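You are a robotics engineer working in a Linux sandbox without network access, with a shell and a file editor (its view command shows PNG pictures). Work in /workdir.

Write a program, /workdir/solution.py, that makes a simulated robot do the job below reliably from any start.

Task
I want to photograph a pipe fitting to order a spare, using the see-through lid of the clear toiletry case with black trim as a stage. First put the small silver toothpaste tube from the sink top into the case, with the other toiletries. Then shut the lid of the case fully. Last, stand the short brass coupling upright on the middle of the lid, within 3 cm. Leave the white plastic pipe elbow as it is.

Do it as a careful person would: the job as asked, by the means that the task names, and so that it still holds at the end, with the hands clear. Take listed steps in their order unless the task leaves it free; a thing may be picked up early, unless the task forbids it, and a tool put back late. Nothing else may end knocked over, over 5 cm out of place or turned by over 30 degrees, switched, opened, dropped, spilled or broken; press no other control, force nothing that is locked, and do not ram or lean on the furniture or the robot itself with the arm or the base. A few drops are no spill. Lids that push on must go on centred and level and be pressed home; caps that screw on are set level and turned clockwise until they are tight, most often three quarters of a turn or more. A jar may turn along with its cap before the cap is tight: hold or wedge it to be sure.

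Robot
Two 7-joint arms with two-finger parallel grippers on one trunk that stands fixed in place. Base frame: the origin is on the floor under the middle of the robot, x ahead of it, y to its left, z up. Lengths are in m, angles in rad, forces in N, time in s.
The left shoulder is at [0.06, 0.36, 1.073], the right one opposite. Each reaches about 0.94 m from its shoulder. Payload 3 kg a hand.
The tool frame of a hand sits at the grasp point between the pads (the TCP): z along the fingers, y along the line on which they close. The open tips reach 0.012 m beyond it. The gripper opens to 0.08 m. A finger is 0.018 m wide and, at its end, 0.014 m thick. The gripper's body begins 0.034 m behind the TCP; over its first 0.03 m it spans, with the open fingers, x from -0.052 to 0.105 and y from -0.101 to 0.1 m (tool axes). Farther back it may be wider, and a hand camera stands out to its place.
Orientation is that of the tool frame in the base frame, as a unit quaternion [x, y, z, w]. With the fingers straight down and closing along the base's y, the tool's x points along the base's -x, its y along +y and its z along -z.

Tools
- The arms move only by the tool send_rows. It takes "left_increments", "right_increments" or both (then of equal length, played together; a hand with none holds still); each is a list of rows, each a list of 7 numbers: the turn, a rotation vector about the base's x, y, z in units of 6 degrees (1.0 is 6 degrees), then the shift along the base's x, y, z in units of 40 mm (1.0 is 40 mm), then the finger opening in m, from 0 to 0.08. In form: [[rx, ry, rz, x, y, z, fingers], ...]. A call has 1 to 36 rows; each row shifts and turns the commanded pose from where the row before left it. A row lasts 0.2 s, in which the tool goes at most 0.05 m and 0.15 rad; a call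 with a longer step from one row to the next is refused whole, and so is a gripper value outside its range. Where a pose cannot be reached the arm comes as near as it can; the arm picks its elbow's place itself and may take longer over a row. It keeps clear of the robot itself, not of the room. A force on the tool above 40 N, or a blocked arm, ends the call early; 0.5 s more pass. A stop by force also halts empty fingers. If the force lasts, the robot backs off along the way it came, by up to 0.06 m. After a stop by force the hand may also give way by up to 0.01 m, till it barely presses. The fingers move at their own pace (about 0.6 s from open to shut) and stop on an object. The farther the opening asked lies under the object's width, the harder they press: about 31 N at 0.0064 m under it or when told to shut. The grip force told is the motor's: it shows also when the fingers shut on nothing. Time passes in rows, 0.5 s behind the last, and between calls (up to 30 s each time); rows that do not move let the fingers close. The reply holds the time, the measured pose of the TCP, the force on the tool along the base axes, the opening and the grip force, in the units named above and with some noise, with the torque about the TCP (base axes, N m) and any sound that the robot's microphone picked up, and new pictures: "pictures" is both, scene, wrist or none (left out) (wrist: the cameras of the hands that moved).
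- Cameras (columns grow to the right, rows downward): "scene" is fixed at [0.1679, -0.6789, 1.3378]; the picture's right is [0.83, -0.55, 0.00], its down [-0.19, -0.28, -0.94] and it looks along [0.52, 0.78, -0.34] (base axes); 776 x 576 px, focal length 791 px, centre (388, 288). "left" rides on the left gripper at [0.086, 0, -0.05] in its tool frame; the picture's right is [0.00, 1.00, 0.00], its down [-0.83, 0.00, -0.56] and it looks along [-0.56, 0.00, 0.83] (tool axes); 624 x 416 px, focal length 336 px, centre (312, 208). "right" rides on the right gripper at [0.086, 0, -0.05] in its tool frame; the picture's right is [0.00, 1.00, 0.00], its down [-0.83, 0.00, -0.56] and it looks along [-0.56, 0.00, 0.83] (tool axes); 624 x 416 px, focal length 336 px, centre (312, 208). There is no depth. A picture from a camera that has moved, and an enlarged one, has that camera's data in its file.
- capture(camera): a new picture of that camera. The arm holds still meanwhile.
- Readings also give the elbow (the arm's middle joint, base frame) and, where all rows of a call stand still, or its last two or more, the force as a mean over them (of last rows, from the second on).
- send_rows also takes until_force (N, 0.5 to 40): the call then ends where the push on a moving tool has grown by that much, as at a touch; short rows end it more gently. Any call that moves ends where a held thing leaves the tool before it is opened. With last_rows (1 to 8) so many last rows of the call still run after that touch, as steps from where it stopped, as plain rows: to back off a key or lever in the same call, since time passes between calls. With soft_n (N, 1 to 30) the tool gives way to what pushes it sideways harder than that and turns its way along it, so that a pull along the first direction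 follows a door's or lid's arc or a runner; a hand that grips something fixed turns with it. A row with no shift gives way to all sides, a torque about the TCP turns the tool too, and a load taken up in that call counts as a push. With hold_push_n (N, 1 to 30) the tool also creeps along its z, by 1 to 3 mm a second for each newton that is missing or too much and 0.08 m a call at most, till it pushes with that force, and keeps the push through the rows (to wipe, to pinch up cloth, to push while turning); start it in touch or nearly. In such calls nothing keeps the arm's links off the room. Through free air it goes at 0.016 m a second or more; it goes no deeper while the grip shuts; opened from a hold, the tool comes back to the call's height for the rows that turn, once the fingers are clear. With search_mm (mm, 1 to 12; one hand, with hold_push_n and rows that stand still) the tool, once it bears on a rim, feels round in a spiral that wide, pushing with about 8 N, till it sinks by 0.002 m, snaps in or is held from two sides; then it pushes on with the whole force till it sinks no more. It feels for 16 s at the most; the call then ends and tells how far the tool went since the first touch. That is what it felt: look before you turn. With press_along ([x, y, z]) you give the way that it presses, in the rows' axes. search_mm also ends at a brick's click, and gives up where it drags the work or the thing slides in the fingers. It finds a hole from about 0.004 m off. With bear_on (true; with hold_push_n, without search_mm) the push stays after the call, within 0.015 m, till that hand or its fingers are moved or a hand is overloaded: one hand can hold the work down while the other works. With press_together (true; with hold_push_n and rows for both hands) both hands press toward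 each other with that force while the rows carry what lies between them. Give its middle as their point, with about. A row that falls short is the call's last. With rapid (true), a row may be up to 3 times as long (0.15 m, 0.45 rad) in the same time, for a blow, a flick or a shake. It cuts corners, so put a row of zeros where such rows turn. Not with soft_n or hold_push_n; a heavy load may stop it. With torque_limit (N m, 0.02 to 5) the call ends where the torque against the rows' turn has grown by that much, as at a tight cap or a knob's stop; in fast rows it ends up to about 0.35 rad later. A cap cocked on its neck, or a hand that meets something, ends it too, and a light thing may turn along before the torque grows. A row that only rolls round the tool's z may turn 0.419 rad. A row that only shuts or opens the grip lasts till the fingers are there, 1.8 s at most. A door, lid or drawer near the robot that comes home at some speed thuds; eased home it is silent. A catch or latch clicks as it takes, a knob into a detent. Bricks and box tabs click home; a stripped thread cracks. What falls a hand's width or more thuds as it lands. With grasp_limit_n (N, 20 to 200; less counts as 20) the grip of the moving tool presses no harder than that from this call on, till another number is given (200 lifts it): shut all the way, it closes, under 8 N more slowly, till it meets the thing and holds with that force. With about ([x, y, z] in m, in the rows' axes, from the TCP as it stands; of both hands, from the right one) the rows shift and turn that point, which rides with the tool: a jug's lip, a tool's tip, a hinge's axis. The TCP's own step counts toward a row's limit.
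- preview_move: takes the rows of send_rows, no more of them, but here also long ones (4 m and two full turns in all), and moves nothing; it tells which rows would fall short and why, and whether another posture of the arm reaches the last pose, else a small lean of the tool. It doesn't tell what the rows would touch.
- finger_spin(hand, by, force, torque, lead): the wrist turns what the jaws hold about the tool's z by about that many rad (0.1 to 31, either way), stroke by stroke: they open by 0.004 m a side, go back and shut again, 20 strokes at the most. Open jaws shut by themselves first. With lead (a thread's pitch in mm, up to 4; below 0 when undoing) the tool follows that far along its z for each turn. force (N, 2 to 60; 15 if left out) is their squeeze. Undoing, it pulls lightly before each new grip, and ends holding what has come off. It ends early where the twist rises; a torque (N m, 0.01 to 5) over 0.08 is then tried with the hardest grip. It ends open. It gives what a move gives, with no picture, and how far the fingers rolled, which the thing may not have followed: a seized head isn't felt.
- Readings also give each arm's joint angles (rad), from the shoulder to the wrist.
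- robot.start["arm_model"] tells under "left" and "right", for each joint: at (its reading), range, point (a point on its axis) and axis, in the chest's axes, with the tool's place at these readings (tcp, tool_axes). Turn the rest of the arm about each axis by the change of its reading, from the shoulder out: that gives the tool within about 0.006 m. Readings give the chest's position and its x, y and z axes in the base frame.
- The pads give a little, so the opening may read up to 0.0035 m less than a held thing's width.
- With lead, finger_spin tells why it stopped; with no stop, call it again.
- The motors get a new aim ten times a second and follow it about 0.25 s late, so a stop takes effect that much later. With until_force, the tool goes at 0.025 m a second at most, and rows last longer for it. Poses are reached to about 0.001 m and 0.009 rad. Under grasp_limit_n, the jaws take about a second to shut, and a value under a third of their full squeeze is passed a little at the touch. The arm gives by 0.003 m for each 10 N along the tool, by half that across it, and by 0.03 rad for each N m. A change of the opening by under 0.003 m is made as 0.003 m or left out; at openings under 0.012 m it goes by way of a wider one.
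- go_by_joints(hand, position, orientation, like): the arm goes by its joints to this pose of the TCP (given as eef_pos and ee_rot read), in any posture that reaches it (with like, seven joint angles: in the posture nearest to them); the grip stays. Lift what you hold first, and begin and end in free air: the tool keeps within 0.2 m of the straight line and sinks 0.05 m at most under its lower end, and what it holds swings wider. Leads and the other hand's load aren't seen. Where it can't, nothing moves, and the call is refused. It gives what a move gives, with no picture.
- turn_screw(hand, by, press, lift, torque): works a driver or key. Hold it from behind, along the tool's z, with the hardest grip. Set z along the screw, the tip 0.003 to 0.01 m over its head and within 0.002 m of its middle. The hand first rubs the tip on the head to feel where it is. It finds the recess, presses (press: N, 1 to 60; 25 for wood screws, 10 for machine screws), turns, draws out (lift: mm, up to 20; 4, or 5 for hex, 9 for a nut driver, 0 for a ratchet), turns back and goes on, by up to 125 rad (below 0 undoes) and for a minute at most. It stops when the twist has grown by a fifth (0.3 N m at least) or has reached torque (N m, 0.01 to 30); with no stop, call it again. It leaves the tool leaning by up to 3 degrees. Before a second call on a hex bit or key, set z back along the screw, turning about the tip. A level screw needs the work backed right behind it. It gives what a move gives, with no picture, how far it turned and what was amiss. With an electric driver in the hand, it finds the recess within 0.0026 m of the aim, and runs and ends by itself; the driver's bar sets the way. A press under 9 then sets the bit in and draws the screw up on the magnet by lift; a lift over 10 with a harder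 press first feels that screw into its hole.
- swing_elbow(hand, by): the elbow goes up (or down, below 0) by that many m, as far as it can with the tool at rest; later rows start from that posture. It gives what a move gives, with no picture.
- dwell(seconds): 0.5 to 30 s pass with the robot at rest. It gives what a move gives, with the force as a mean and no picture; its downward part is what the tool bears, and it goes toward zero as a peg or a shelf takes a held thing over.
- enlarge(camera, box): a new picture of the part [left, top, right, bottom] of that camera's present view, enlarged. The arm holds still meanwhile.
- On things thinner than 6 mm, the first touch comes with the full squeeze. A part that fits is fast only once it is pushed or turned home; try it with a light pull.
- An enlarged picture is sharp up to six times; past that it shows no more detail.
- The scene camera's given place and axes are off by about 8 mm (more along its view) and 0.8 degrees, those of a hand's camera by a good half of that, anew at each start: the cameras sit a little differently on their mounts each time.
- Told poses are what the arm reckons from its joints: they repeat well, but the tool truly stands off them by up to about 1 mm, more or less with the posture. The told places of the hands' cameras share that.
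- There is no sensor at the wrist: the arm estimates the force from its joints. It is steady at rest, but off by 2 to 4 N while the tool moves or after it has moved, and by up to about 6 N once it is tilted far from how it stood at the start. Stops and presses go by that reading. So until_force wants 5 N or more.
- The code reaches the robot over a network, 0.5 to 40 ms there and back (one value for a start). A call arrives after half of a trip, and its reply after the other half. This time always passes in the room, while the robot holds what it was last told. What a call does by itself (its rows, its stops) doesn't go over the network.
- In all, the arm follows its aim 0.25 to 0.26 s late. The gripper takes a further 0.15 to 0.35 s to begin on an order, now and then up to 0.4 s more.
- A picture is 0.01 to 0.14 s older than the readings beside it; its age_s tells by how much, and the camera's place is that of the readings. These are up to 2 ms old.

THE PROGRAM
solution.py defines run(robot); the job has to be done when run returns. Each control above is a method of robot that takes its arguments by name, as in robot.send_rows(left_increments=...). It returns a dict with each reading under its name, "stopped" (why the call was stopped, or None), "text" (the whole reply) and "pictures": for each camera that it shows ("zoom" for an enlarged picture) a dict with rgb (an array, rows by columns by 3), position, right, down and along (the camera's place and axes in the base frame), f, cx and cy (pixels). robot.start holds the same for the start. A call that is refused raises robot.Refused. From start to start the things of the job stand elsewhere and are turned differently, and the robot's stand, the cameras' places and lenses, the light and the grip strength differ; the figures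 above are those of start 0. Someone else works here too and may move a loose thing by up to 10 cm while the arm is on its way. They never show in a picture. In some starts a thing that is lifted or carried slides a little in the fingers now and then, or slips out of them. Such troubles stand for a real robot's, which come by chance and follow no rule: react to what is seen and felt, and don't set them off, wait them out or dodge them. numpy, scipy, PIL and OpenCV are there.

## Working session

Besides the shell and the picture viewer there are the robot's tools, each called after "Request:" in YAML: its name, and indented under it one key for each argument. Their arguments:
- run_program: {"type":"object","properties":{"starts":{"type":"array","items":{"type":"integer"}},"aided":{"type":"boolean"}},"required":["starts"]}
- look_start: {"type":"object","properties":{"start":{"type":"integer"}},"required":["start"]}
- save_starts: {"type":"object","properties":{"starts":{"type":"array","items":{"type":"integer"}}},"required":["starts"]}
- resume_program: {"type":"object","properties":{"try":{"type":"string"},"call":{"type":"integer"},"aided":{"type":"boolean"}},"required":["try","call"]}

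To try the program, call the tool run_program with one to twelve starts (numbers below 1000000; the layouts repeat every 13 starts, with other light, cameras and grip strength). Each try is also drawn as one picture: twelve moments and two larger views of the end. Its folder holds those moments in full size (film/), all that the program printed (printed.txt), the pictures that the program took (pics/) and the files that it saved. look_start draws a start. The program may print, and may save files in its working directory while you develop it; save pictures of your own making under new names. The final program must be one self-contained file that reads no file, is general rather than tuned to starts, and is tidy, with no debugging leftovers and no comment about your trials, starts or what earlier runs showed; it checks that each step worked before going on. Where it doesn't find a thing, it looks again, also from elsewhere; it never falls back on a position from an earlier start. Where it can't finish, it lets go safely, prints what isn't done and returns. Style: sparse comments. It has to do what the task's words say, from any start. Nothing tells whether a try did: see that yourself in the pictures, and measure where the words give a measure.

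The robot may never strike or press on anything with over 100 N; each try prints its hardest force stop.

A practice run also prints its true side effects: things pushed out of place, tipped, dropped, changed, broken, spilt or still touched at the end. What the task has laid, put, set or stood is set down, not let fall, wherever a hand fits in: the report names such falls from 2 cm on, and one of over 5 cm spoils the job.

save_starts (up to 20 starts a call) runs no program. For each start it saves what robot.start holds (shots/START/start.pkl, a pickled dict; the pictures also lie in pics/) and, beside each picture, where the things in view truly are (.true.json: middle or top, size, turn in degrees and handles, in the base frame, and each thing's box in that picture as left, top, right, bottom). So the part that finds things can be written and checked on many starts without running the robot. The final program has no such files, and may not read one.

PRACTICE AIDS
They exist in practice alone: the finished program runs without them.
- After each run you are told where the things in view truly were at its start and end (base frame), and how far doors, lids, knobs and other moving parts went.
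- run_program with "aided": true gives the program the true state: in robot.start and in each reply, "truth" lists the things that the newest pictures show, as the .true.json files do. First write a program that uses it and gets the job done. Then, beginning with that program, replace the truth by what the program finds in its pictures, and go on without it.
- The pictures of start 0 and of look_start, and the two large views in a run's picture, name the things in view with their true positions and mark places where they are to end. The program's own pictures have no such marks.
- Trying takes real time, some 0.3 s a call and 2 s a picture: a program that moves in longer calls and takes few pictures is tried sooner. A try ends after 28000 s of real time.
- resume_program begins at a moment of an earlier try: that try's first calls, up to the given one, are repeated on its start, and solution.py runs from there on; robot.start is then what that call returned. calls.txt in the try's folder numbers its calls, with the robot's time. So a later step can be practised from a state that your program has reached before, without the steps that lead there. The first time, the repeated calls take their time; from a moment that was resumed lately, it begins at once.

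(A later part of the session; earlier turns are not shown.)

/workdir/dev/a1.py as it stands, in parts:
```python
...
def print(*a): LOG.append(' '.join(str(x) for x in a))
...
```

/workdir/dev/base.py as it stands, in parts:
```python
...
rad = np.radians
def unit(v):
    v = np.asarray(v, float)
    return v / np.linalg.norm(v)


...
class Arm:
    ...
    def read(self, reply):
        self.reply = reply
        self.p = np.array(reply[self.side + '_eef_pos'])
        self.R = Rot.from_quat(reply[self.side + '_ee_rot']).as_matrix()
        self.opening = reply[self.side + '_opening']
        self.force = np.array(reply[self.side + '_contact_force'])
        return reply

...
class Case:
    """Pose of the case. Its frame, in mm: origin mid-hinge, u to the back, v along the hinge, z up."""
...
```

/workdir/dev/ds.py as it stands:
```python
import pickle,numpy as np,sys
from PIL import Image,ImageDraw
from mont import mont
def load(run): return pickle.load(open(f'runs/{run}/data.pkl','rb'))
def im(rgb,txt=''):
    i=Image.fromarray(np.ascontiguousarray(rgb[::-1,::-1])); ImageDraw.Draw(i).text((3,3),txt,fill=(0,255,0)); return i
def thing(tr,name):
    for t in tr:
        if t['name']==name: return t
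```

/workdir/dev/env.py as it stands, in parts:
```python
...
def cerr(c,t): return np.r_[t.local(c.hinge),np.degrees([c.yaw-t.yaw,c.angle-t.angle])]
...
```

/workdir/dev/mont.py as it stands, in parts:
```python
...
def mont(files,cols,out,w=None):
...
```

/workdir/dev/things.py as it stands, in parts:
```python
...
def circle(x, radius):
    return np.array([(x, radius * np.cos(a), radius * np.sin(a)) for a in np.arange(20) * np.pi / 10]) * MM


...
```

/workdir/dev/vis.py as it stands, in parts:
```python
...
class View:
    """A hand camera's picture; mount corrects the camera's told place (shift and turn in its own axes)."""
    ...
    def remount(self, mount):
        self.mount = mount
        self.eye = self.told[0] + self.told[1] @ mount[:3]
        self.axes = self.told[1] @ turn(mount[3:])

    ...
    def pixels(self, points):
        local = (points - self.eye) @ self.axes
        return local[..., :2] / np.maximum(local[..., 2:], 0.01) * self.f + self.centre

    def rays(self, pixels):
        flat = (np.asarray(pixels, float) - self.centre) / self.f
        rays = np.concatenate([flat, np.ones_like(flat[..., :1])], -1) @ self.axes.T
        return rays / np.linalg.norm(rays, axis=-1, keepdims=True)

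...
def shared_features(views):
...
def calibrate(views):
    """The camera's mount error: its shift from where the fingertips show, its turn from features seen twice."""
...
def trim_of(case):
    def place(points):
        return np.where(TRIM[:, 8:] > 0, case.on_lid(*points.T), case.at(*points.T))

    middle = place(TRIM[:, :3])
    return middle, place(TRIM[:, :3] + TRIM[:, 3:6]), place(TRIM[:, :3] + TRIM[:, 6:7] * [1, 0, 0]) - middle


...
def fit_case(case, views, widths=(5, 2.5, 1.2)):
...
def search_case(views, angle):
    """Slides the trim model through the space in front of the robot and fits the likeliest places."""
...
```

Request:
run_program:
  starts: [54,55,56,57,58,59,60,61,62,63,64,66]

```text
start 54: the program ran to its end; ended at 120 s after 97 calls; force stops 0; side effects: none; picture: runs/023_start54/film.png
truly, at the start (base frame, m): travel toothpaste middle [0.549, -0.033, 0.855], turned 159.0 degrees; clear toiletry case middle [0.665, 0.002, 0.907], turned -77.0 degrees; clear toiletry case lid middle [0.704, 0.034, 0.993], turned to 92.3 degrees (shut 0.0, open 95.0); brass coupling middle [0.351, 0.017, 0.861], turned -38.0 degrees; bathroom window middle [0.856, -0.183, 1.246], slid to 0.0 (shut 0.0, open 0.46); soap dispenser pump middle [0.706, 0.462, 1.002], slid to -0.0 (shut 0.0, open 0.014); sink hot tap middle [0.732, 0.315, 0.927], turned to 0.0 degrees (shut 0.0, open 80.0); sink cold tap middle [0.732, 0.197, 0.927], turned to 0.0 degrees (shut 0.0, open 80.0); pop-up rod middle [0.758, 0.256, 0.926], slid to -0.0 (shut 0.0, open 0.03)
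truly, at the end (base frame, m): travel toothpaste middle [0.678, 0.023, 0.925], turned -86.0 degrees; clear toiletry case middle [0.669, 0.005, 0.907], turned -78.0 degrees; clear toiletry case lid middle [0.662, 0.026, 0.967], turned to -0.0 degrees (shut 0.0, open 95.0); brass coupling middle [0.666, 0.026, 0.996], turned -37.0 degrees; bathroom window middle [0.856, -0.183, 1.246], slid to 0.0 (shut 0.0, open 0.46); small hairbrush middle [0.641, 0.011, 0.9], turned -79.0 degrees; toothbrush case middle [0.673, 0.03, 0.889], turned -73.0 degrees; travel spray middle [0.642, 0.019, 0.876], turned -74.0 degrees; sink cold tap middle [0.732, 0.197, 0.927], turned to 0.0 degrees (shut 0.0, open 80.0); shower curtain middle [0.272, 0.652, 1.049], its own corners [[-0.031, 0.652, 0.171], [0.605, 0.637, 0.171], [0.58, 0.677, 1.93], [0.0, 0.717, 1.93]], 3% lying open; pop-up rod middle [0.758, 0.256, 0.926], slid to -0.0 (shut 0.0, open 0.03); soap dispenser pump middle [0.706, 0.462, 1.002], slid to -0.0 (shut 0.0, open 0.014)
truly, parts that move: clear toiletry case lid turns from 0 (shut) to 95 (open) degrees: 92.3 at the start, -0 to 92.4 on the way, -0 at the end; bathroom window slides from 0 (shut) to 460 (open) mm: 0 at the start, 0 to 0 on the way, 0 at the end; soap dispenser pump slides from 0 (shut) to 14 (open) mm: -0 at the start, -0 to -0 on the way, -0 at the end; sink hot tap turns from 0 (shut) to 80 (open) degrees: 0 at the start, 0 to 0 on the way, 0 at the end; sink cold tap turns from 0 (shut) to 80 (open) degrees: 0 at the start, 0 to 0 on the way, 0 at the end; pop-up rod slides from 0 (shut) to 30 (open) mm: -0 at the start, -0 to -0 on the way, -0 at the end; pop-up stopper slides from 0 (shut) to 12 (open) mm: 0 at the start, 0 to 0 on the way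, 0 at the end; flush lever turns from 0 (shut) to 28 (open) degrees: -0 at the start, -0 to -0 on the way, -0 at the end

start 55: the program ran to its end; ended at 115 s after 96 calls; force stops 0; side effects: none; picture: runs/023_start55/film.png
truly, at the start (base frame, m): travel toothpaste middle [0.553, 0.001, 0.855], turned 152.0 degrees; clear toiletry case middle [0.715, 0.002, 0.907], turned -77.0 degrees; clear toiletry case lid middle [0.754, 0.034, 0.993], turned to 92.3 degrees (shut 0.0, open 95.0); brass coupling middle [0.441, -0.032, 0.861], turned -137.0 degrees; soap dispenser pump middle [0.756, 0.462, 1.002], slid to -0.0 (shut 0.0, open 0.014); sink cold tap middle [0.782, 0.196, 0.927], turned to 0.0 degrees (shut 0.0, open 80.0); sink hot tap middle [0.782, 0.315, 0.927], turned to 0.0 degrees (shut 0.0, open 80.0); pop-up rod middle [0.808, 0.256, 0.926], slid to -0.0 (shut 0.0, open 0.03); bathroom window middle [0.906, -0.183, 1.246], slid to 0.0 (shut 0.0, open 0.46); small hairbrush middle [0.687, 0.007, 0.9], turned -78.0 degrees; oval sponge middle [0.773, 0.381, 0.877]; soap dispenser middle [0.764, 0.457, 0.919], turned -125.0 degrees; toothbrush case middle [0.718, 0.027, 0.889], turned -72.0 degrees; travel spray middle [0.688, 0.016, 0.876], turned -73.0 degrees; artificial boxwood middle [0.411, -0.326, 0.824], turned -95.0 degrees; artificial cactus middle [0.426, -0.246, 0.872], turned -94.0 degrees
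truly, at the end (base frame, m): travel toothpaste middle [0.724, 0.016, 0.925], turned -91.0 degrees; clear toiletry case middle [0.721, 0.004, 0.907], turned -78.0 degrees; clear toiletry case lid middle [0.715, 0.025, 0.967], turned to -0.0 degrees (shut 0.0, open 95.0); brass coupling middle [0.717, 0.022, 0.996], turned -133.0 degrees; bathroom window middle [0.906, -0.183, 1.246], slid to 0.0 (shut 0.0, open 0.46); small hairbrush middle [0.693, 0.009, 0.9], turned -78.0 degrees; toothbrush case middle [0.725, 0.029, 0.889], turned -73.0 degrees; travel spray middle [0.694, 0.018, 0.876], turned -73.0 degrees; sink cold tap middle [0.782, 0.196, 0.927], turned to 0.0 degrees (shut 0.0, open 80.0); shower curtain middle [0.322, 0.651, 1.049], its own corners [[0.019, 0.652, 0.171], [0.655, 0.637, 0.171], [0.63, 0.677, 1.93], [0.05, 0.717, 1.93]], 3% lying open; pop-up rod middle [0.808, 0.256, 0.926], slid to -0.0 (shut 0.0, open 0.03)
truly, parts that move: clear toiletry case lid turns from 0 (shut) to 95 (open) degrees: 92.3 at the start, -0 to 92.3 on the way, -0 at the end; soap dispenser pump slides from 0 (shut) to 14 (open) mm: -0 at the start, -0 to -0 on the way, -0 at the end; sink cold tap turns from 0 (shut) to 80 (open) degrees: 0 at the start, 0 to 0 on the way, 0 at the end; sink hot tap turns from 0 (shut) to 80 (open) degrees: 0 at the start, 0 to 0 on the way, 0 at the end; pop-up rod slides from 0 (shut) to 30 (open) mm: -0 at the start, -0 to -0 on the way, -0 at the end; bathroom window slides from 0 (shut) to 460 (open) mm: 0 at the start, 0 to 0 on the way, 0 at the end; pop-up stopper slides from 0 (shut) to 12 (open) mm: 0 at the start, 0 to 0 on the way, 0 at the end; flush lever turns from 0 (shut) to 28 (open) degrees: -0 at the start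, -0 to -0 on the way, -0 at the end

start 56: the program ran to its end; ended at 131 s after 115 calls; force stops 0; side effects: none; picture: runs/023_start56/film.png
truly, at the start (base frame, m): travel toothpaste middle [0.596, -0.009, 0.855], turned -156.0 degrees; clear toiletry case middle [0.716, 0.001, 0.907], turned -78.0 degrees; clear toiletry case lid middle [0.756, 0.033, 0.993], turned to 92.3 degrees (shut 0.0, open 95.0); brass coupling middle [0.425, -0.038, 0.861], turned -24.0 degrees; bathroom window middle [0.906, -0.183, 1.246], slid to 0.0 (shut 0.0, open 0.46); air freshener can button middle [0.403, -0.507, 0.968], slid to -0.0 (shut 0.0, open 0.004)
truly, at the end (base frame, m): travel toothpaste middle [0.72, 0.014, 0.925], turned -95.0 degrees; clear toiletry case middle [0.72, 0.003, 0.907], turned -77.0 degrees; clear toiletry case lid middle [0.713, 0.024, 0.967], turned to -0.0 degrees (shut 0.0, open 95.0); brass coupling middle [0.716, 0.022, 0.996], turned -24.0 degrees; bathroom window middle [0.906, -0.183, 1.246], slid to 0.0 (shut 0.0, open 0.46); small hairbrush middle [0.692, 0.009, 0.899], turned -79.0 degrees; toothbrush case middle [0.726, 0.027, 0.889], turned -72.0 degrees; travel spray middle [0.694, 0.018, 0.876], turned -72.0 degrees; sink cold tap middle [0.782, 0.196, 0.927], turned to 0.0 degrees (shut 0.0, open 80.0); shower curtain middle [0.322, 0.651, 1.049], its own corners [[0.019, 0.652, 0.171], [0.655, 0.637, 0.171], [0.63, 0.677, 1.93], [0.05, 0.717, 1.93]], 3% lying open; pop-up rod middle [0.808, 0.256, 0.926], slid to -0.0 (shut 0.0, open 0.03)
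truly, parts that move: clear toiletry case lid turns from 0 (shut) to 95 (open) degrees: 92.3 at the start, -0 to 92.3 on the way, -0 at the end; bathroom window slides from 0 (shut) to 460 (open) mm: 0 at the start, 0 to 0 on the way, 0 at the end; air freshener can button slides from 0 (shut) to 4 (open) mm: -0 at the start, -0 to -0 on the way, -0 at the end; sink cold tap turns from 0 (shut) to 80 (open) degrees: 0 at the start, 0 to 0 on the way, 0 at the end; pop-up rod slides from 0 (shut) to 30 (open) mm: -0 at the start, -0 to -0 on the way, -0 at the end; sink hot tap turns from 0 (shut) to 80 (open) degrees: 0 at the start, 0 to 0 on the way, 0 at the end; pop-up stopper slides from 0 (shut) to 12 (open) mm: 0 at the start, 0 to 0 on the way, 0 at the end; flush lever turns from 0 (shut) to 28 (open) degrees: -0 at the start, -0 to -0 on the way, -0 at the end

start 57: the program ran to its end; ended at 113 s after 96 calls; force stops 0; side effects: none; picture: runs/023_start57/film.png
truly, at the start (base frame, m): travel toothpaste middle [0.601, 0.016, 0.855], turned -172.0 degrees; clear toiletry case middle [0.765, 0.002, 0.907], turned -77.0 degrees; clear toiletry case lid middle [0.804, 0.034, 0.993], turned to 92.3 degrees (shut 0.0, open 95.0); brass coupling middle [0.454, 0.038, 0.861], turned -11.0 degrees
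truly, at the end (base frame, m): travel toothpaste middle [0.777, 0.021, 0.925], turned -86.0 degrees; clear toiletry case middle [0.769, 0.002, 0.907], turned -76.0 degrees; clear toiletry case lid middle [0.762, 0.023, 0.967], turned to -0.0 degrees (shut 0.0, open 95.0); brass coupling middle [0.765, 0.021, 0.996], turned -11.0 degrees; bathroom window middle [0.956, -0.183, 1.246], slid to 0.0 (shut 0.0, open 0.46); small hairbrush middle [0.741, 0.007, 0.9], turned -76.0 degrees; toothbrush case middle [0.771, 0.027, 0.889], turned -71.0 degrees; travel spray middle [0.741, 0.015, 0.876], turned -72.0 degrees; shower curtain middle [0.372, 0.652, 1.049], its own corners [[0.069, 0.652, 0.171], [0.705, 0.637, 0.171], [0.68, 0.677, 1.93], [0.1, 0.717, 1.93]], 3% lying open; sink cold tap middle [0.832, 0.197, 0.927], turned to 0.0 degrees (shut 0.0, open 80.0); pop-up rod middle [0.858, 0.256, 0.926], slid to -0.0 (shut 0.0, open 0.03)
truly, parts that move: clear toiletry case lid turns from 0 (shut) to 95 (open) degrees: 92.3 at the start, -0 to 92.4 on the way, -0 at the end; bathroom window slides from 0 (shut) to 460 (open) mm: 0 at the start, 0 to 0 on the way, 0 at the end; sink cold tap turns from 0 (shut) to 80 (open) degrees: 0 at the start, 0 to 0 on the way, 0 at the end; pop-up rod slides from 0 (shut) to 30 (open) mm: -0 at the start, -0 to -0 on the way, -0 at the end; sink hot tap turns from 0 (shut) to 80 (open) degrees: 0 at the start, 0 to 0 on the way, 0 at the end; pop-up stopper slides from 0 (shut) to 12 (open) mm: 0 at the start, 0 to 0 on the way, 0 at the end; flush lever turns from 0 (shut) to 28 (open) degrees: -0 at the start, -0 to -0 on the way, -0 at the end; right vanity door turns from 0 (shut) to 105 (open) degrees: 0 at the start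, 0 to 0 on the way, 0 at the end

start 58: the program ran to its end; ended at 109 s after 96 calls; force stops 0; side effects: none; picture: runs/023_start58/film.png
truly, at the start (base frame, m): travel toothpaste middle [0.467, -0.007, 0.855], turned -131.0 degrees; clear toiletry case middle [0.715, 0.002, 0.907], turned -77.0 degrees; clear toiletry case lid middle [0.754, 0.034, 0.993], turned to 92.3 degrees (shut 0.0, open 95.0); brass coupling middle [0.557, -0.056, 0.861], turned 140.0 degrees; bathroom window middle [0.906, -0.183, 1.246], slid to 0.0 (shut 0.0, open 0.46)
truly, at the end (base frame, m): travel toothpaste middle [0.715, 0.015, 0.925], turned -87.0 degrees; clear toiletry case middle [0.719, 0.002, 0.907], turned -77.0 degrees; clear toiletry case lid middle [0.712, 0.024, 0.967], turned to -0.0 degrees (shut 0.0, open 95.0); brass coupling middle [0.714, 0.022, 0.996], turned 140.0 degrees; bathroom window middle [0.906, -0.183, 1.246], slid to 0.0 (shut 0.0, open 0.46); small hairbrush middle [0.691, 0.008, 0.9], turned -77.0 degrees; toothbrush case middle [0.722, 0.028, 0.889], turned -72.0 degrees; travel spray middle [0.692, 0.016, 0.876], turned -72.0 degrees; sink cold tap middle [0.782, 0.197, 0.927], turned to 0.0 degrees (shut 0.0, open 80.0); shower curtain middle [0.322, 0.652, 1.049], its own corners [[0.019, 0.652, 0.171], [0.655, 0.637, 0.171], [0.63, 0.677, 1.93], [0.05, 0.717, 1.93]], 3% lying open; pop-up rod middle [0.808, 0.256, 0.926], slid to -0.0 (shut 0.0, open 0.03)
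truly, parts that move: clear toiletry case lid turns from 0 (shut) to 95 (open) degrees: 92.3 at the start, -0 to 92.4 on the way, -0 at the end; bathroom window slides from 0 (shut) to 460 (open) mm: 0 at the start, 0 to 0 on the way, 0 at the end; sink cold tap turns from 0 (shut) to 80 (open) degrees: 0 at the start, 0 to 0 on the way, 0 at the end; pop-up rod slides from 0 (shut) to 30 (open) mm: -0 at the start, -0 to -0 on the way, -0 at the end; sink hot tap turns from 0 (shut) to 80 (open) degrees: 0 at the start, 0 to 0 on the way, 0 at the end; pop-up stopper slides from 0 (shut) to 12 (open) mm: 0 at the start, 0 to 0 on the way, 0 at the end; flush lever turns from 0 (shut) to 28 (open) degrees: -0 at the start, -0 to -0 on the way, -0 at the end; right vanity door turns from 0 (shut) to 105 (open) degrees: 0 at the start, 0 to 0 on the way, 0 at the end

start 59: the program ran to its end; ended at 133 s after 115 calls; force stops 0; side effects: none; picture: runs/023_start59/film.png
truly, at the start (base frame, m): travel toothpaste middle [0.486, 0.001, 0.855], turned -39.0 degrees; clear toiletry case middle [0.665, 0.002, 0.907], turned -77.0 degrees; clear toiletry case lid middle [0.704, 0.034, 0.993], turned to 92.3 degrees (shut 0.0, open 95.0); brass coupling middle [0.362, -0.055, 0.861], turned -175.0 degrees; sink cold tap middle [0.732, 0.197, 0.927], turned to 0.0 degrees (shut 0.0, open 80.0); pop-up rod middle [0.758, 0.256, 0.926], slid to -0.0 (shut 0.0, open 0.03); sink hot tap middle [0.732, 0.315, 0.927], turned to 0.0 degrees (shut 0.0, open 80.0); soap dispenser pump middle [0.706, 0.462, 1.002], slid to -0.0 (shut 0.0, open 0.014); bathroom window middle [0.856, -0.183, 1.246], slid to 0.0 (shut 0.0, open 0.46); small hairbrush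 middle [0.637, 0.007, 0.9], turned -78.0 degrees; toothbrush case middle [0.668, 0.027, 0.889], turned -72.0 degrees; oval sponge middle [0.723, 0.381, 0.877]; soap dispenser middle [0.714, 0.457, 0.919], turned -125.0 degrees; travel spray middle [0.638, 0.016, 0.876], turned -73.0 degrees; artificial cactus middle [0.376, -0.246, 0.872], turned -94.0 degrees
truly, at the end (base frame, m): travel toothpaste middle [0.682, 0.023, 0.925], turned 95.0 degrees; clear toiletry case middle [0.669, 0.002, 0.907], turned -77.0 degrees; clear toiletry case lid middle [0.662, 0.023, 0.967], turned to -0.0 degrees (shut 0.0, open 95.0); brass coupling middle [0.664, 0.023, 0.996], turned -172.0 degrees; bathroom window middle [0.856, -0.183, 1.246], slid to 0.0 (shut 0.0, open 0.46); small hairbrush middle [0.64, 0.007, 0.9], turned -78.0 degrees; toothbrush case middle [0.672, 0.027, 0.889], turned -72.0 degrees; travel spray middle [0.641, 0.016, 0.876], turned -73.0 degrees; sink cold tap middle [0.732, 0.197, 0.927], turned to 0.0 degrees (shut 0.0, open 80.0); shower curtain middle [0.272, 0.652, 1.049], its own corners [[-0.031, 0.652, 0.171], [0.605, 0.637, 0.171], [0.58, 0.677, 1.93], [0.0, 0.717, 1.93]], 3% lying open; pop-up rod middle [0.758, 0.256, 0.926], slid to -0.0 (shut 0.0, open 0.03); soap dispenser pump middle [0.706, 0.462, 1.002], slid to -0.0 (shut 0.0, open 0.014)
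truly, parts that move: clear toiletry case lid turns from 0 (shut) to 95 (open) degrees: 92.3 at the start, -0 to 92.4 on the way, -0 at the end; sink cold tap turns from 0 (shut) to 80 (open) degrees: 0 at the start, 0 to 0 on the way, 0 at the end; pop-up rod slides from 0 (shut) to 30 (open) mm: -0 at the start, -0 to -0 on the way, -0 at the end; sink hot tap turns from 0 (shut) to 80 (open) degrees: 0 at the start, 0 to 0 on the way, 0 at the end; soap dispenser pump slides from 0 (shut) to 14 (open) mm: -0 at the start, -0 to -0 on the way, -0 at the end; bathroom window slides from 0 (shut) to 460 (open) mm: 0 at the start, 0 to 0 on the way, 0 at the end; flush lever turns from 0 (shut) to 28 (open) degrees: -0 at the start, -0 to -0 on the way, -0 at the end; pop-up stopper slides from 0 (shut) to 12 (open) mm: 0 at the start, 0 to 0 on the way, 0 at the end

start 60: the program ran to its end; ended at 38 s after 24 calls; force stops 0; side effects: none; picture: runs/023_start60/film.png
truly, at the start (base frame, m): travel toothpaste middle [0.639, 0.042, 0.855], turned -60.0 degrees; clear toiletry case middle [0.765, 0.052, 0.907], turned -77.0 degrees; clear toiletry case lid middle [0.804, 0.084, 0.993], turned to 92.3 degrees (shut 0.0, open 95.0); brass coupling middle [0.506, 0.076, 0.861], turned 158.0 degrees; bathroom window middle [0.956, -0.133, 1.246], slid to 0.0 (shut 0.0, open 0.46); small hairbrush middle [0.737, 0.057, 0.9], turned -78.0 degrees; air freshener can button middle [0.453, -0.457, 0.968], slid to -0.0 (shut 0.0, open 0.004); travel spray middle [0.738, 0.066, 0.876], turned -73.0 degrees; artificial boxwood middle [0.461, -0.276, 0.824], turned -95.0 degrees; artificial cactus middle [0.476, -0.196, 0.872], turned -94.0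 degrees; toothbrush case middle [0.768, 0.077, 0.889], turned -72.0 degrees; artificial ivy middle [0.483, -0.35, 0.821], turned -94.0 degrees
truly, at the end (base frame, m): travel toothpaste middle [0.639, 0.042, 0.855], turned -60.0 degrees; clear toiletry case middle [0.765, 0.052, 0.907], turned -77.0 degrees; clear toiletry case lid middle [0.804, 0.084, 0.993], turned to 92.3 degrees (shut 0.0, open 95.0); brass coupling middle [0.506, 0.076, 0.861], turned 158.0 degrees; shower curtain middle [0.372, 0.701, 1.049], its own corners [[0.069, 0.702, 0.171], [0.705, 0.687, 0.171], [0.68, 0.727, 1.93], [0.1, 0.767, 1.93]], 3% lying open
truly, parts that move: clear toiletry case lid turns from 0 (shut) to 95 (open) degrees: 92.3 at the start, 92.3 to 92.3 on the way, 92.3 at the end; bathroom window slides from 0 (shut) to 460 (open) mm: 0 at the start, 0 to 0 on the way, 0 at the end; air freshener can button slides from 0 (shut) to 4 (open) mm: -0 at the start, -0 to -0 on the way, -0 at the end; pop-up stopper slides from 0 (shut) to 12 (open) mm: 0 at the start, 0 to 0 on the way, 0 at the end; sink cold tap turns from 0 (shut) to 80 (open) degrees: 0 at the start, 0 to 0 on the way, 0 at the end; sink hot tap turns from 0 (shut) to 80 (open) degrees: 0 at the start, 0 to 0 on the way, 0 at the end; right vanity door turns from 0 (shut) to 105 (open) degrees: 0 at the start, 0 to 0 on the way, 0 at the end; soap dispenser pump slides from 0 (shut) to 14 (open) mm: -0 at the start, -0 to -0 on the way, -0 at the end
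Not done: put the tube into the case, shut the lid, stand the coupling on the lid (the case was not found).

start 61: the program ran to its end; ended at 131 s after 115 calls; force stops 0; side effects: none; picture: runs/023_start61/film.png
truly, at the start (base frame, m): travel toothpaste middle [0.471, -0.012, 0.855], turned 74.0 degrees; clear toiletry case middle [0.665, 0.002, 0.907], turned -77.0 degrees; clear toiletry case lid middle [0.704, 0.034, 0.993], turned to 92.3 degrees (shut 0.0, open 95.0); brass coupling middle [0.386, -0.048, 0.861], turned -82.0 degrees; sink cold tap middle [0.732, 0.196, 0.927], turned to 0.0 degrees (shut 0.0, open 80.0); bathroom window middle [0.856, -0.183, 1.246], slid to 0.0 (shut 0.0, open 0.46); small hairbrush middle [0.637, 0.007, 0.9], turned -78.0 degrees; sink hot tap middle [0.732, 0.315, 0.927], turned to 0.0 degrees (shut 0.0, open 80.0); pop-up rod middle [0.758, 0.256, 0.926], slid to -0.0 (shut 0.0, open 0.03); soap dispenser pump middle [0.706, 0.462, 1.002], slid to -0.0 (shut 0.0, open 0.014); toothbrush case middle [0.668, 0.027, 0.889], turned -72.0 degrees; travel spray middle [0.638, 0.016, 0.876], turned -73.0 degrees
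truly, at the end (base frame, m): travel toothpaste middle [0.67, 0.02, 0.925], turned 110.0 degrees; clear toiletry case middle [0.669, 0.003, 0.907], turned -76.0 degrees; clear toiletry case lid middle [0.662, 0.024, 0.967], turned to -0.0 degrees (shut 0.0, open 95.0); brass coupling middle [0.664, 0.022, 0.996], turned -78.0 degrees; bathroom window middle [0.856, -0.183, 1.246], slid to 0.0 (shut 0.0, open 0.46); small hairbrush middle [0.641, 0.008, 0.9], turned -77.0 degrees; toothbrush case middle [0.673, 0.028, 0.889], turned -71.0 degrees; travel spray middle [0.642, 0.016, 0.876], turned -72.0 degrees; sink cold tap middle [0.732, 0.196, 0.927], turned to 0.0 degrees (shut 0.0, open 80.0); shower curtain middle [0.272, 0.651, 1.049], its own corners [[-0.031, 0.652, 0.171], [0.605, 0.637, 0.171], [0.58, 0.677, 1.93], [0.0, 0.717, 1.93]], 3% lying open; pop-up rod middle [0.758, 0.256, 0.926], slid to -0.0 (shut 0.0, open 0.03); soap dispenser pump middle [0.706, 0.462, 1.002], slid to -0.0 (shut 0.0, open 0.014)
truly, parts that move: clear toiletry case lid turns from 0 (shut) to 95 (open) degrees: 92.3 at the start, -0 to 92.4 on the way, -0 at the end; sink cold tap turns from 0 (shut) to 80 (open) degrees: 0 at the start, 0 to 0 on the way, 0 at the end; bathroom window slides from 0 (shut) to 460 (open) mm: 0 at the start, 0 to 0 on the way, 0 at the end; sink hot tap turns from 0 (shut) to 80 (open) degrees: 0 at the start, 0 to 0 on the way, 0 at the end; pop-up rod slides from 0 (shut) to 30 (open) mm: -0 at the start, -0 to -0 on the way, -0 at the end; soap dispenser pump slides from 0 (shut) to 14 (open) mm: -0 at the start, -0 to -0 on the way, -0 at the end; pop-up stopper slides from 0 (shut) to 12 (open) mm: 0 at the start, 0 to 0 on the way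, 0 at the end; flush lever turns from 0 (shut) to 28 (open) degrees: -0 at the start, -0 to -0 on the way, -0 at the end

start 62: the program ran to its end; ended at 117 s after 96 calls; force stops 0; side effects: none; picture: runs/023_start62/film.png
truly, at the start (base frame, m): travel toothpaste middle [0.6, -0.054, 0.855], turned 14.0 degrees; clear toiletry case middle [0.765, -0.048, 0.907], turned -77.0 degrees; clear toiletry case lid middle [0.804, -0.016, 0.993], turned to 92.3 degrees (shut 0.0, open 95.0); brass coupling middle [0.447, -0.101, 0.861], turned 3.0 degrees; soap dispenser pump middle [0.806, 0.412, 1.002], slid to -0.0 (shut 0.0, open 0.014); sink hot tap middle [0.832, 0.265, 0.927], turned to 0.0 degrees (shut 0.0, open 80.0); sink cold tap middle [0.832, 0.146, 0.927], turned to 0.0 degrees (shut 0.0, open 80.0); pop-up rod middle [0.858, 0.206, 0.926], slid to -0.0 (shut 0.0, open 0.03); soap dispenser middle [0.814, 0.407, 0.919], turned -125.0 degrees; air freshener can button middle [0.453, -0.557, 0.968], slid to -0.0 (shut 0.0, open 0.004); oval sponge middle [0.823, 0.331, 0.877]; small hairbrush middle [0.737, -0.043, 0.9], turned -78.0 degrees; toothbrush case middle [0.768, -0.023, 0.889], turned -72.0 degrees; artificial boxwood middle [0.461, -0.376, 0.824], turned -95.0 degrees
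truly, at the end (base frame, m): travel toothpaste middle [0.778, -0.025, 0.925], turned 98.0 degrees; clear toiletry case middle [0.769, -0.045, 0.907], turned -76.0 degrees; clear toiletry case lid middle [0.762, -0.024, 0.967], turned to -0.0 degrees (shut 0.0, open 95.0); brass coupling middle [0.764, -0.027, 0.996], turned 3.0 degrees; bathroom window middle [0.956, -0.233, 1.246], slid to 0.0 (shut 0.0, open 0.46); small hairbrush middle [0.741, -0.04, 0.9], turned -77.0 degrees; toothbrush case middle [0.772, -0.02, 0.889], turned -72.0 degrees; travel spray middle [0.742, -0.032, 0.876], turned -72.0 degrees; shower curtain middle [0.372, 0.601, 1.049], its own corners [[0.069, 0.602, 0.171], [0.705, 0.587, 0.171], [0.68, 0.627, 1.93], [0.1, 0.667, 1.93]], 3% lying open; sink cold tap middle [0.832, 0.146, 0.927], turned to 0.0 degrees (shut 0.0, open 80.0); shower liner middle [0.337, 0.724, 1.089], its own corners [[-0.009, 0.734, 0.252], [0.623, 0.77, 0.25], [0.65, 0.727, 1.93], [0.03, 0.683, 1.93]], 4% lying open; pop-up rod middle [0.858, 0.206, 0.926], slid to -0.0 (shut 0.0, open 0.03)
truly, parts that move: clear toiletry case lid turns from 0 (shut) to 95 (open) degrees: 92.3 at the start, -0 to 92.4 on the way, -0 at the end; soap dispenser pump slides from 0 (shut) to 14 (open) mm: -0 at the start, -0 to -0 on the way, -0 at the end; sink hot tap turns from 0 (shut) to 80 (open) degrees: 0 at the start, 0 to 0 on the way, 0 at the end; sink cold tap turns from 0 (shut) to 80 (open) degrees: 0 at the start, 0 to 0 on the way, 0 at the end; pop-up rod slides from 0 (shut) to 30 (open) mm: -0 at the start, -0 to -0 on the way, -0 at the end; air freshener can button slides from 0 (shut) to 4 (open) mm: -0 at the start, -0 to -0 on the way, -0 at the end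; bathroom window slides from 0 (shut) to 460 (open) mm: 0 at the start, 0 to 0 on the way, 0 at the end; flush lever turns from 0 (shut) to 28 (open) degrees: -0 at the start, -0 to -0 on the way, -0 at the end

start 63: the program ran to its end; ended at 121 s after 97 calls; force stops 0; side effects: none; picture: runs/023_start63/film.png
truly, at the start (base frame, m): travel toothpaste middle [0.539, -0.005, 0.855], turned -25.0 degrees; clear toiletry case middle [0.715, 0.002, 0.907], turned -77.0 degrees; clear toiletry case lid middle [0.754, 0.034, 0.993], turned to 92.3 degrees (shut 0.0, open 95.0); brass coupling middle [0.645, 0.017, 0.861], turned -100.0 degrees; air freshener can button middle [0.403, -0.507, 0.968], slid to -0.0 (shut 0.0, open 0.004); soap dispenser pump middle [0.756, 0.462, 1.002], slid to -0.0 (shut 0.0, open 0.014); artificial boxwood middle [0.411, -0.326, 0.824], turned -95.0 degrees; artificial cactus middle [0.426, -0.246, 0.872], turned -94.0 degrees; bathroom window middle [0.906, -0.183, 1.246], slid to 0.0 (shut 0.0, open 0.46); artificial ivy middle [0.433, -0.4, 0.821], turned -94.0 degrees; sink hot tap middle [0.782, 0.315, 0.927], turned to 0.0 degrees (shut 0.0, open 80.0); seagrass basket middle [0.427, -0.316, 0.807], turned -95.0 degrees; sink cold tap middle [0.782, 0.196, 0.927], turned to 0.0 degrees (shut 0.0, open 80.0); pop-up rod middle [0.808, 0.256, 0.926], slid to -0.0 (shut 0.0, open 0.03); small hairbrush middle [0.687, 0.007, 0.9], turned -78.0 degrees
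truly, at the end (base frame, m): travel toothpaste middle [0.729, 0.025, 0.925], turned 92.0 degrees; clear toiletry case middle [0.72, 0.003, 0.907], turned -77.0 degrees; clear toiletry case lid middle [0.713, 0.025, 0.967], turned to -0.0 degrees (shut 0.0, open 95.0); brass coupling middle [0.715, 0.023, 0.996], turned -99.0 degrees; small hairbrush middle [0.692, 0.009, 0.9], turned -77.0 degrees; toothbrush case middle [0.723, 0.028, 0.889], turned -72.0 degrees; travel spray middle [0.693, 0.017, 0.876], turned -73.0 degrees; bathroom window middle [0.906, -0.183, 1.246], slid to 0.0 (shut 0.0, open 0.46); sink cold tap middle [0.782, 0.196, 0.927], turned to 0.0 degrees (shut 0.0, open 80.0); shower curtain middle [0.322, 0.651, 1.049], its own corners [[0.019, 0.652, 0.171], [0.655, 0.637, 0.171], [0.63, 0.677, 1.93], [0.05, 0.717, 1.93]], 3% lying open; pop-up rod middle [0.808, 0.256, 0.926], slid to -0.0 (shut 0.0, open 0.03)
truly, parts that move: clear toiletry case lid turns from 0 (shut) to 95 (open) degrees: 92.3 at the start, -0 to 92.4 on the way, -0 at the end; air freshener can button slides from 0 (shut) to 4 (open) mm: -0 at the start, -0 to -0 on the way, -0 at the end; soap dispenser pump slides from 0 (shut) to 14 (open) mm: -0 at the start, -0 to -0 on the way, -0 at the end; bathroom window slides from 0 (shut) to 460 (open) mm: 0 at the start, 0 to 0 on the way, 0 at the end; sink hot tap turns from 0 (shut) to 80 (open) degrees: 0 at the start, 0 to 0 on the way, 0 at the end; sink cold tap turns from 0 (shut) to 80 (open) degrees: 0 at the start, 0 to 0 on the way, 0 at the end; pop-up rod slides from 0 (shut) to 30 (open) mm: -0 at the start, -0 to -0 on the way, -0 at the end; pop-up stopper slides from 0 (shut) to 12 (open) mm: 0 at the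 start, 0 to 0 on the way, 0 at the end

start 64: the program ran to its end; ended at 157 s after 143 calls; force stops 0; side effects: none; picture: runs/023_start64/film.png
truly, at the start (base frame, m): travel toothpaste middle [0.601, 0.004, 0.855], turned 144.0 degrees; clear toiletry case middle [0.715, 0.002, 0.907], turned -77.0 degrees; clear toiletry case lid middle [0.754, 0.034, 0.993], turned to 92.3 degrees (shut 0.0, open 95.0); brass coupling middle [0.506, 0.031, 0.861], turned -165.0 degrees; bathroom window middle [0.906, -0.183, 1.246], slid to 0.0 (shut 0.0, open 0.46); small hairbrush middle [0.687, 0.007, 0.9], turned -78.0 degrees; sink cold tap middle [0.782, 0.196, 0.927], turned to 0.0 degrees (shut 0.0, open 80.0)
truly, at the end (base frame, m): travel toothpaste middle [0.715, 0.022, 0.925], turned -95.0 degrees; clear toiletry case middle [0.718, 0.001, 0.907], turned -78.0 degrees; clear toiletry case lid middle [0.712, 0.023, 0.967], turned to -0.0 degrees (shut 0.0, open 95.0); brass coupling middle [0.714, 0.02, 0.996], turned -169.0 degrees; bathroom window middle [0.906, -0.183, 1.246], slid to 0.0 (shut 0.0, open 0.46); small hairbrush middle [0.69, 0.007, 0.9], turned -79.0 degrees; toothbrush case middle [0.721, 0.026, 0.889], turned -73.0 degrees; travel spray middle [0.691, 0.016, 0.876], turned -74.0 degrees; sink cold tap middle [0.782, 0.196, 0.927], turned to 0.0 degrees (shut 0.0, open 80.0); shower curtain middle [0.322, 0.651, 1.049], its own corners [[0.019, 0.652, 0.171], [0.655, 0.637, 0.171], [0.63, 0.677, 1.93], [0.05, 0.717, 1.93]], 3% lying open; pop-up rod middle [0.808, 0.256, 0.926], slid to -0.0 (shut 0.0, open 0.03)
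truly, parts that move: clear toiletry case lid turns from 0 (shut) to 95 (open) degrees: 92.3 at the start, -0 to 92.4 on the way, -0 at the end; bathroom window slides from 0 (shut) to 460 (open) mm: 0 at the start, 0 to 0 on the way, 0 at the end; sink cold tap turns from 0 (shut) to 80 (open) degrees: 0 at the start, 0 to 0 on the way, 0 at the end; pop-up rod slides from 0 (shut) to 30 (open) mm: -0 at the start, -0 to -0 on the way, -0 at the end; sink hot tap turns from 0 (shut) to 80 (open) degrees: 0 at the start, 0 to 0 on the way, 0 at the end; pop-up stopper slides from 0 (shut) to 12 (open) mm: 0 at the start, 0 to 0 on the way, 0 at the end; soap dispenser pump slides from 0 (shut) to 14 (open) mm: -0 at the start, -0 to -0 on the way, -0 at the end

start 66: the program ran to its end; ended at 110 s after 95 calls; force stops 0; side effects: none; picture: runs/023_start66/film.png
truly, at the start (base frame, m): travel toothpaste middle [0.528, -0.056, 0.855], turned 179.0 degrees; clear toiletry case middle [0.715, 0.002, 0.907], turned -77.0 degrees; clear toiletry case lid middle [0.754, 0.034, 0.993], turned to 92.3 degrees (shut 0.0, open 95.0); brass coupling middle [0.624, -0.009, 0.861], turned 157.0 degrees; bathroom window middle [0.906, -0.183, 1.246], slid to 0.0 (shut 0.0, open 0.46); small hairbrush middle [0.687, 0.007, 0.9], turned -78.0 degrees; travel spray middle [0.688, 0.016, 0.876], turned -73.0 degrees; toothbrush case middle [0.718, 0.027, 0.889], turned -72.0 degrees
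truly, at the end (base frame, m): travel toothpaste middle [0.726, 0.021, 0.925], turned -84.0 degrees; clear toiletry case middle [0.719, 0.001, 0.907], turned -78.0 degrees; clear toiletry case lid middle [0.712, 0.023, 0.967], turned to -0.0 degrees (shut 0.0, open 95.0); brass coupling middle [0.715, 0.02, 0.996], turned 157.0 degrees; bathroom window middle [0.906, -0.183, 1.246], slid to 0.0 (shut 0.0, open 0.46); small hairbrush middle [0.691, 0.007, 0.9], turned -78.0 degrees; toothbrush case middle [0.724, 0.027, 0.889], turned -73.0 degrees; travel spray middle [0.693, 0.016, 0.876], turned -74.0 degrees; sink cold tap middle [0.782, 0.196, 0.927], turned to 0.0 degrees (shut 0.0, open 80.0); shower curtain middle [0.322, 0.651, 1.049], its own corners [[0.019, 0.652, 0.171], [0.655, 0.637, 0.171], [0.63, 0.677, 1.93], [0.05, 0.717, 1.93]], 3% lying open; pop-up rod middle [0.808, 0.256, 0.926], slid to -0.0 (shut 0.0, open 0.03)
truly, parts that move: clear toiletry case lid turns from 0 (shut) to 95 (open) degrees: 92.3 at the start, 0 to 92.7 on the way, -0 at the end; bathroom window slides from 0 (shut) to 460 (open) mm: 0 at the start, 0 to 0 on the way, 0 at the end; sink cold tap turns from 0 (shut) to 80 (open) degrees: 0 at the start, 0 to 0 on the way, 0 at the end; pop-up rod slides from 0 (shut) to 30 (open) mm: -0 at the start, -0 to -0 on the way, -0 at the end; sink hot tap turns from 0 (shut) to 80 (open) degrees: 0 at the start, 0 to 0 on the way, 0 at the end; pop-up stopper slides from 0 (shut) to 12 (open) mm: 0 at the start, 0 to 0 on the way, 0 at the end; right vanity door turns from 0 (shut) to 105 (open) degrees: 0 at the start, 0 to 0 on the way, 0 at the end; soap dispenser pump slides from 0 (shut) to 14 (open) mm: -0 at the start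, -0 to -0 on the way, -0 at the end
```

```bash
cd /workdir; pkill -f 'grep MemAvailable' ; sort -k3 -n /tmp/mem.log | head -2; tail -1 /tmp/mem.log; ls runs/023_start60/pics; cat > dev/raw.py <<'EOF'
import json, glob
def rawpics(run):
    out=[]
    for f in sorted(glob.glob(f'runs/{run}/pics/*_right.json')):
        j=json.load(open(f)); j['rgb']=np.array(Image.open(f[:-5]+'.png').convert('RGB')); out.append(j)
    return out
EOF
cat > dev/t25.py <<'EOF'
exec(open('dev/env.py').read()); exec(open('dev/raw.py').read())
P=rawpics('023_start60'); V=[View(p,np.zeros(6),0.08) for p in P]
m=calibrate([V[1],V[2],V[0]]); print('mount',m[:3]*1000,np.degrees(m[3:]))
for v in V: v.remount(m)
T=Case([0.794,0.079,0.957],rad(13),rad(92.3))
for vs in ([V[1],V[2],V[0]],V[3:5],V[5:7]):
    c=search_case(vs,rad(92)); f=fit_case(T,vs); print(cerr(c,T),'%.2f'%c.match,'| from truth',cerr(f,T),'%.2f'%f.match)
ims=[]
for v in V[:6]:
    I=v.rgb.copy()
    for p in v.pixels(trim_of(T)[0]): cv2.circle(I,tuple(np.round(p).astype(int).tolist()),1,(0,255,0),-1)
    ims.append(im(I))
mont(ims,2,'/tmp/m.png')
EOF
python3 dev/t25.py
```

```text
18:03:11 MemAvailable: 2236020 kB oom_kill 1
18:02:41 MemAvailable: 2246544 kB oom_kill 1
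18:14:57 MemAvailable: 3764736 kB oom_kill 1
000_left.json
000_left.png
000_right.json
000_right.png
000_scene.json
000_scene.png
003_right.json
003_right.png
006_right.json
006_right.png
010_right.json
010_right.png
013_right.json
013_right.png
016_right.json
016_right.png
018_right.json
018_right.png
021_right.json
021_right.png
023_right.json
023_right.png
026_right.json
026_right.png
028_right.json
028_right.png
mount [-5.8 86.  -6.4] [48.7  5.  -2.6]
[-216.9  104.7  -93.1   -6.1   -8.1] 0.13 | from truth [0. 0. 0. 0. 0.] 0.00
[-267.1  163.7 -184.2   21.2   -7.5] 0.04 | from truth [0. 0. 0. 0. 0.] 0.00
[-312.9   90.8 -163.   -10.6    1.2] 0.16 | from truth [0. 0. 0. 0. 0.] 0.00
```

View /tmp/m.png

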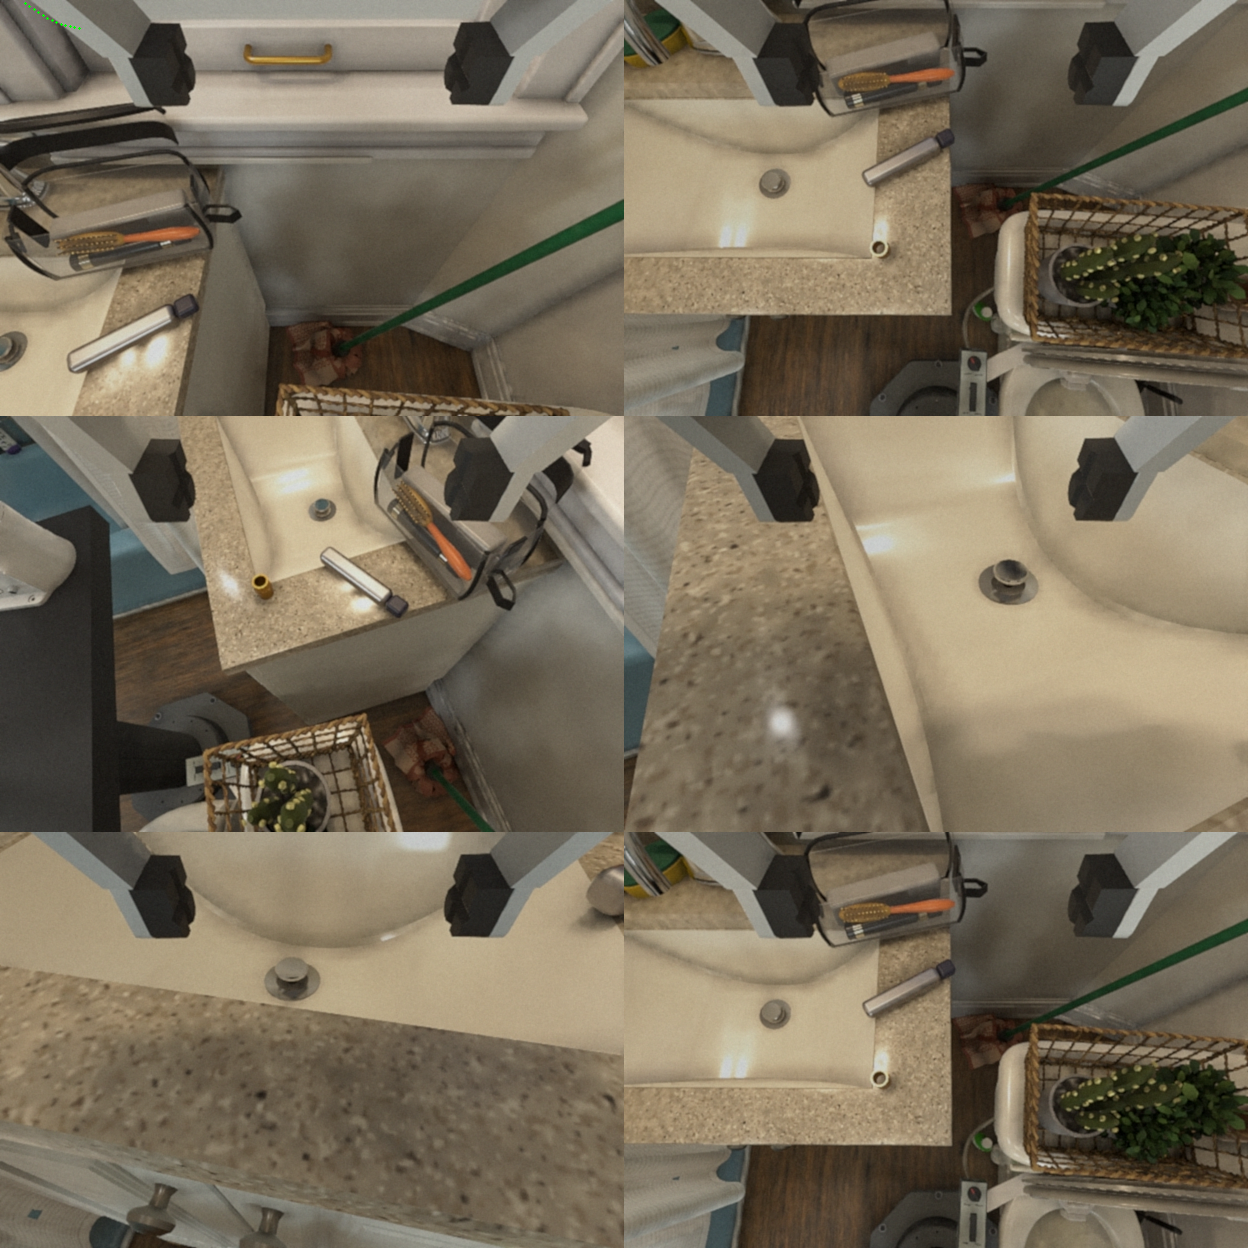

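```bash
cd /workdir && cat > dev/t26.py <<'EOF'
exec(open('dev/env.py').read()); exec(open('dev/raw.py').read())
import os
def miss(pairs):
    out=[]
    for a,b,pa,pb in pairs:
        ra, rb, base = a.rays(pa), b.rays(pb), unit(b.eye - a.eye)
        na, nb = np.cross(base, ra), np.cross(base, rb)
        out.append((na * rb).sum(1) / np.sqrt((na ** 2 + nb ** 2).sum(1)) * a.f)
    return out
for run in sorted(os.listdir('runs')):
    if run<'021': continue
    P=rawpics(run)[:3]
    if len(P)<3: continue
    V=[View(p,np.zeros(6),0.08) for p in P]; V=[V[1],V[2],V[0]]
    pairs=shared_features(V); m0=miss(pairs)
    m=calibrate(V); m1=miss(pairs)
    print(run,m[:3]*1000,np.degrees(m[3:]),[(len(a),int((abs(a)<10).sum()),int((abs(b)<1).sum())) for a,b in zip(m0,m1)])
EOF
python3 dev/t26.py
```

```text
021_start26 [-0.3 -4.3  0.6] [0.  0.3 0.1] [(89, 48, 42), (56, 20, 12), (91, 51, 43)]
021_start27 [-2.7 -2.9 -3.4] [-0.4 -0.6  0.1] [(63, 41, 35), (60, 16, 4), (70, 30, 18)]
021_start28 [ 0.5 -0.9 11.4] [-0.   0.2 -0.4] [(88, 50, 47), (49, 21, 14), (69, 35, 30)]
021_start35 [ 1.8 -6.1 -1.7] [-0.1  0.4 -0.1] [(111, 77, 70), (74, 53, 34), (90, 57, 44)]
021_start36 [-1.2 -4.3  1.2] [-0.4  0.   0.3] [(77, 49, 45), (36, 7, 4), (76, 45, 39)]
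021_start38 [ 0.5  1.2 -3.9] [-0.4  0.6  0.1] [(66, 38, 33), (14, 5, 3), (53, 49, 31)]
022_start39 [  1.4  -0.5 -11.1] [-0.4 -0.1  0.3] [(87, 55, 47), (74, 26, 20), (97, 67, 55)]
022_start40 [-1.1 -0.   7.2] [ 0.  -0.5  0.3] [(95, 56, 41), (51, 19, 9), (114, 61, 42)]
022_start41 [3.4 0.5 5.2] [-0.3 -0.1 -0.3] [(70, 45, 40), (57, 24, 13), (64, 30, 23)]
022_start42 [-1.2  0.1  2.6] [-0.3  0.1  0.5] [(72, 48, 42), (34, 11, 8), (56, 40, 35)]
022_start43 [1.5 4.9 3.1] [-0.3 -0.3  0.4] [(63, 32, 29), (65, 33, 19), (94, 70, 52)]
022_start44 [ 1.3 -1.3  1. ] [ 0.2  0.3 -0. ] [(73, 33, 27), (51, 7, 1), (119, 81, 60)]
022_start45 [ 2.  -0.1  5.8] [-0.1  0.4 -0.3] [(59, 37, 31), (33, 9, 8), (63, 39, 30)]
022_start46 [-0.3 -0.5 -3.6] [-0.1 -0.1 -0. ] [(79, 54, 52), (79, 36, 24), (70, 44, 40)]
022_start47 [ 5.8 -6.8 -1.7] [-0.5 -0.6 -0. ] [(90, 41, 31), (92, 66, 54), (51, 30, 27)]
022_start48 [-0.8 -0.  -3.8] [0.1 0.4 0.1] [(70, 43, 34), (69, 38, 33), (65, 18, 13)]
022_start49 [-6.8  3.9  3.6] [ 0.   0.1 -0.3] [(113, 82, 76), (25, 6, 4), (106, 80, 72)]
022_start50 [ -2.8   0.6 -11.4] [ 0.2 -0.1 -0.3] [(109, 72, 65), (97, 72, 43), (106, 68, 62)]
023_start54 [ 1.  -1.5 -2.6] [-0.   0.3  0.8] [(73, 46, 41), (84, 44, 28), (69, 35, 27)]
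023_start55 [ 3.5 -2.7 -3.3] [-0.3  0.   0. ] [(97, 66, 60), (82, 58, 42), (82, 54, 49)]
023_start56 [-1.9  1.7  3.2] [-0.4  0.1 -0.1] [(76, 47, 43), (37, 12, 7), (71, 47, 32)]
023_start57 [0.4 4.  4. ] [ 0.4 -0.3 -0.5] [(87, 67, 60), (90, 69, 62), (72, 51, 42)]
023_start58 [-6.7  0.1 -7.5] [0.2 0.2 0.1] [(54, 27, 24), (41, 19, 7), (37, 18, 15)]
023_start59 [ 0.1 -1.4 -9.2] [ 0.3  0.3 -0.2] [(94, 67, 56), (110, 76, 53), (77, 58, 49)]
023_start60 [-5.8 86.  -6.4] [48.7  5.  -2.6] [(88, 45, 17), (62, 22, 5)]
023_start61 [ 1.7  1.  -0.5] [-0.1  0.1  0. ] [(58, 39, 35), (53, 29, 21), (40, 14, 12)]
023_start62 [-3.7  1.4 -0.4] [0.1 0.2 0.3] [(80, 47, 38), (47, 26, 21), (54, 32, 23)]
023_start63 [0.9 0.4 2.9] [ 0.2 -0.1  0.2] [(72, 45, 41), (67, 27, 24), (47, 25, 19)]
023_start64 [-2.5  0.9 -5.1] [-0.5  0.   0.1] [(75, 51, 45), (44, 17, 12), (72, 54, 36)]
023_start66 [ 3.4 -6.5 -3.8] [-0.1  0.1  0.2] [(77, 53, 44), (53, 21, 14), (109, 85, 73)]
```

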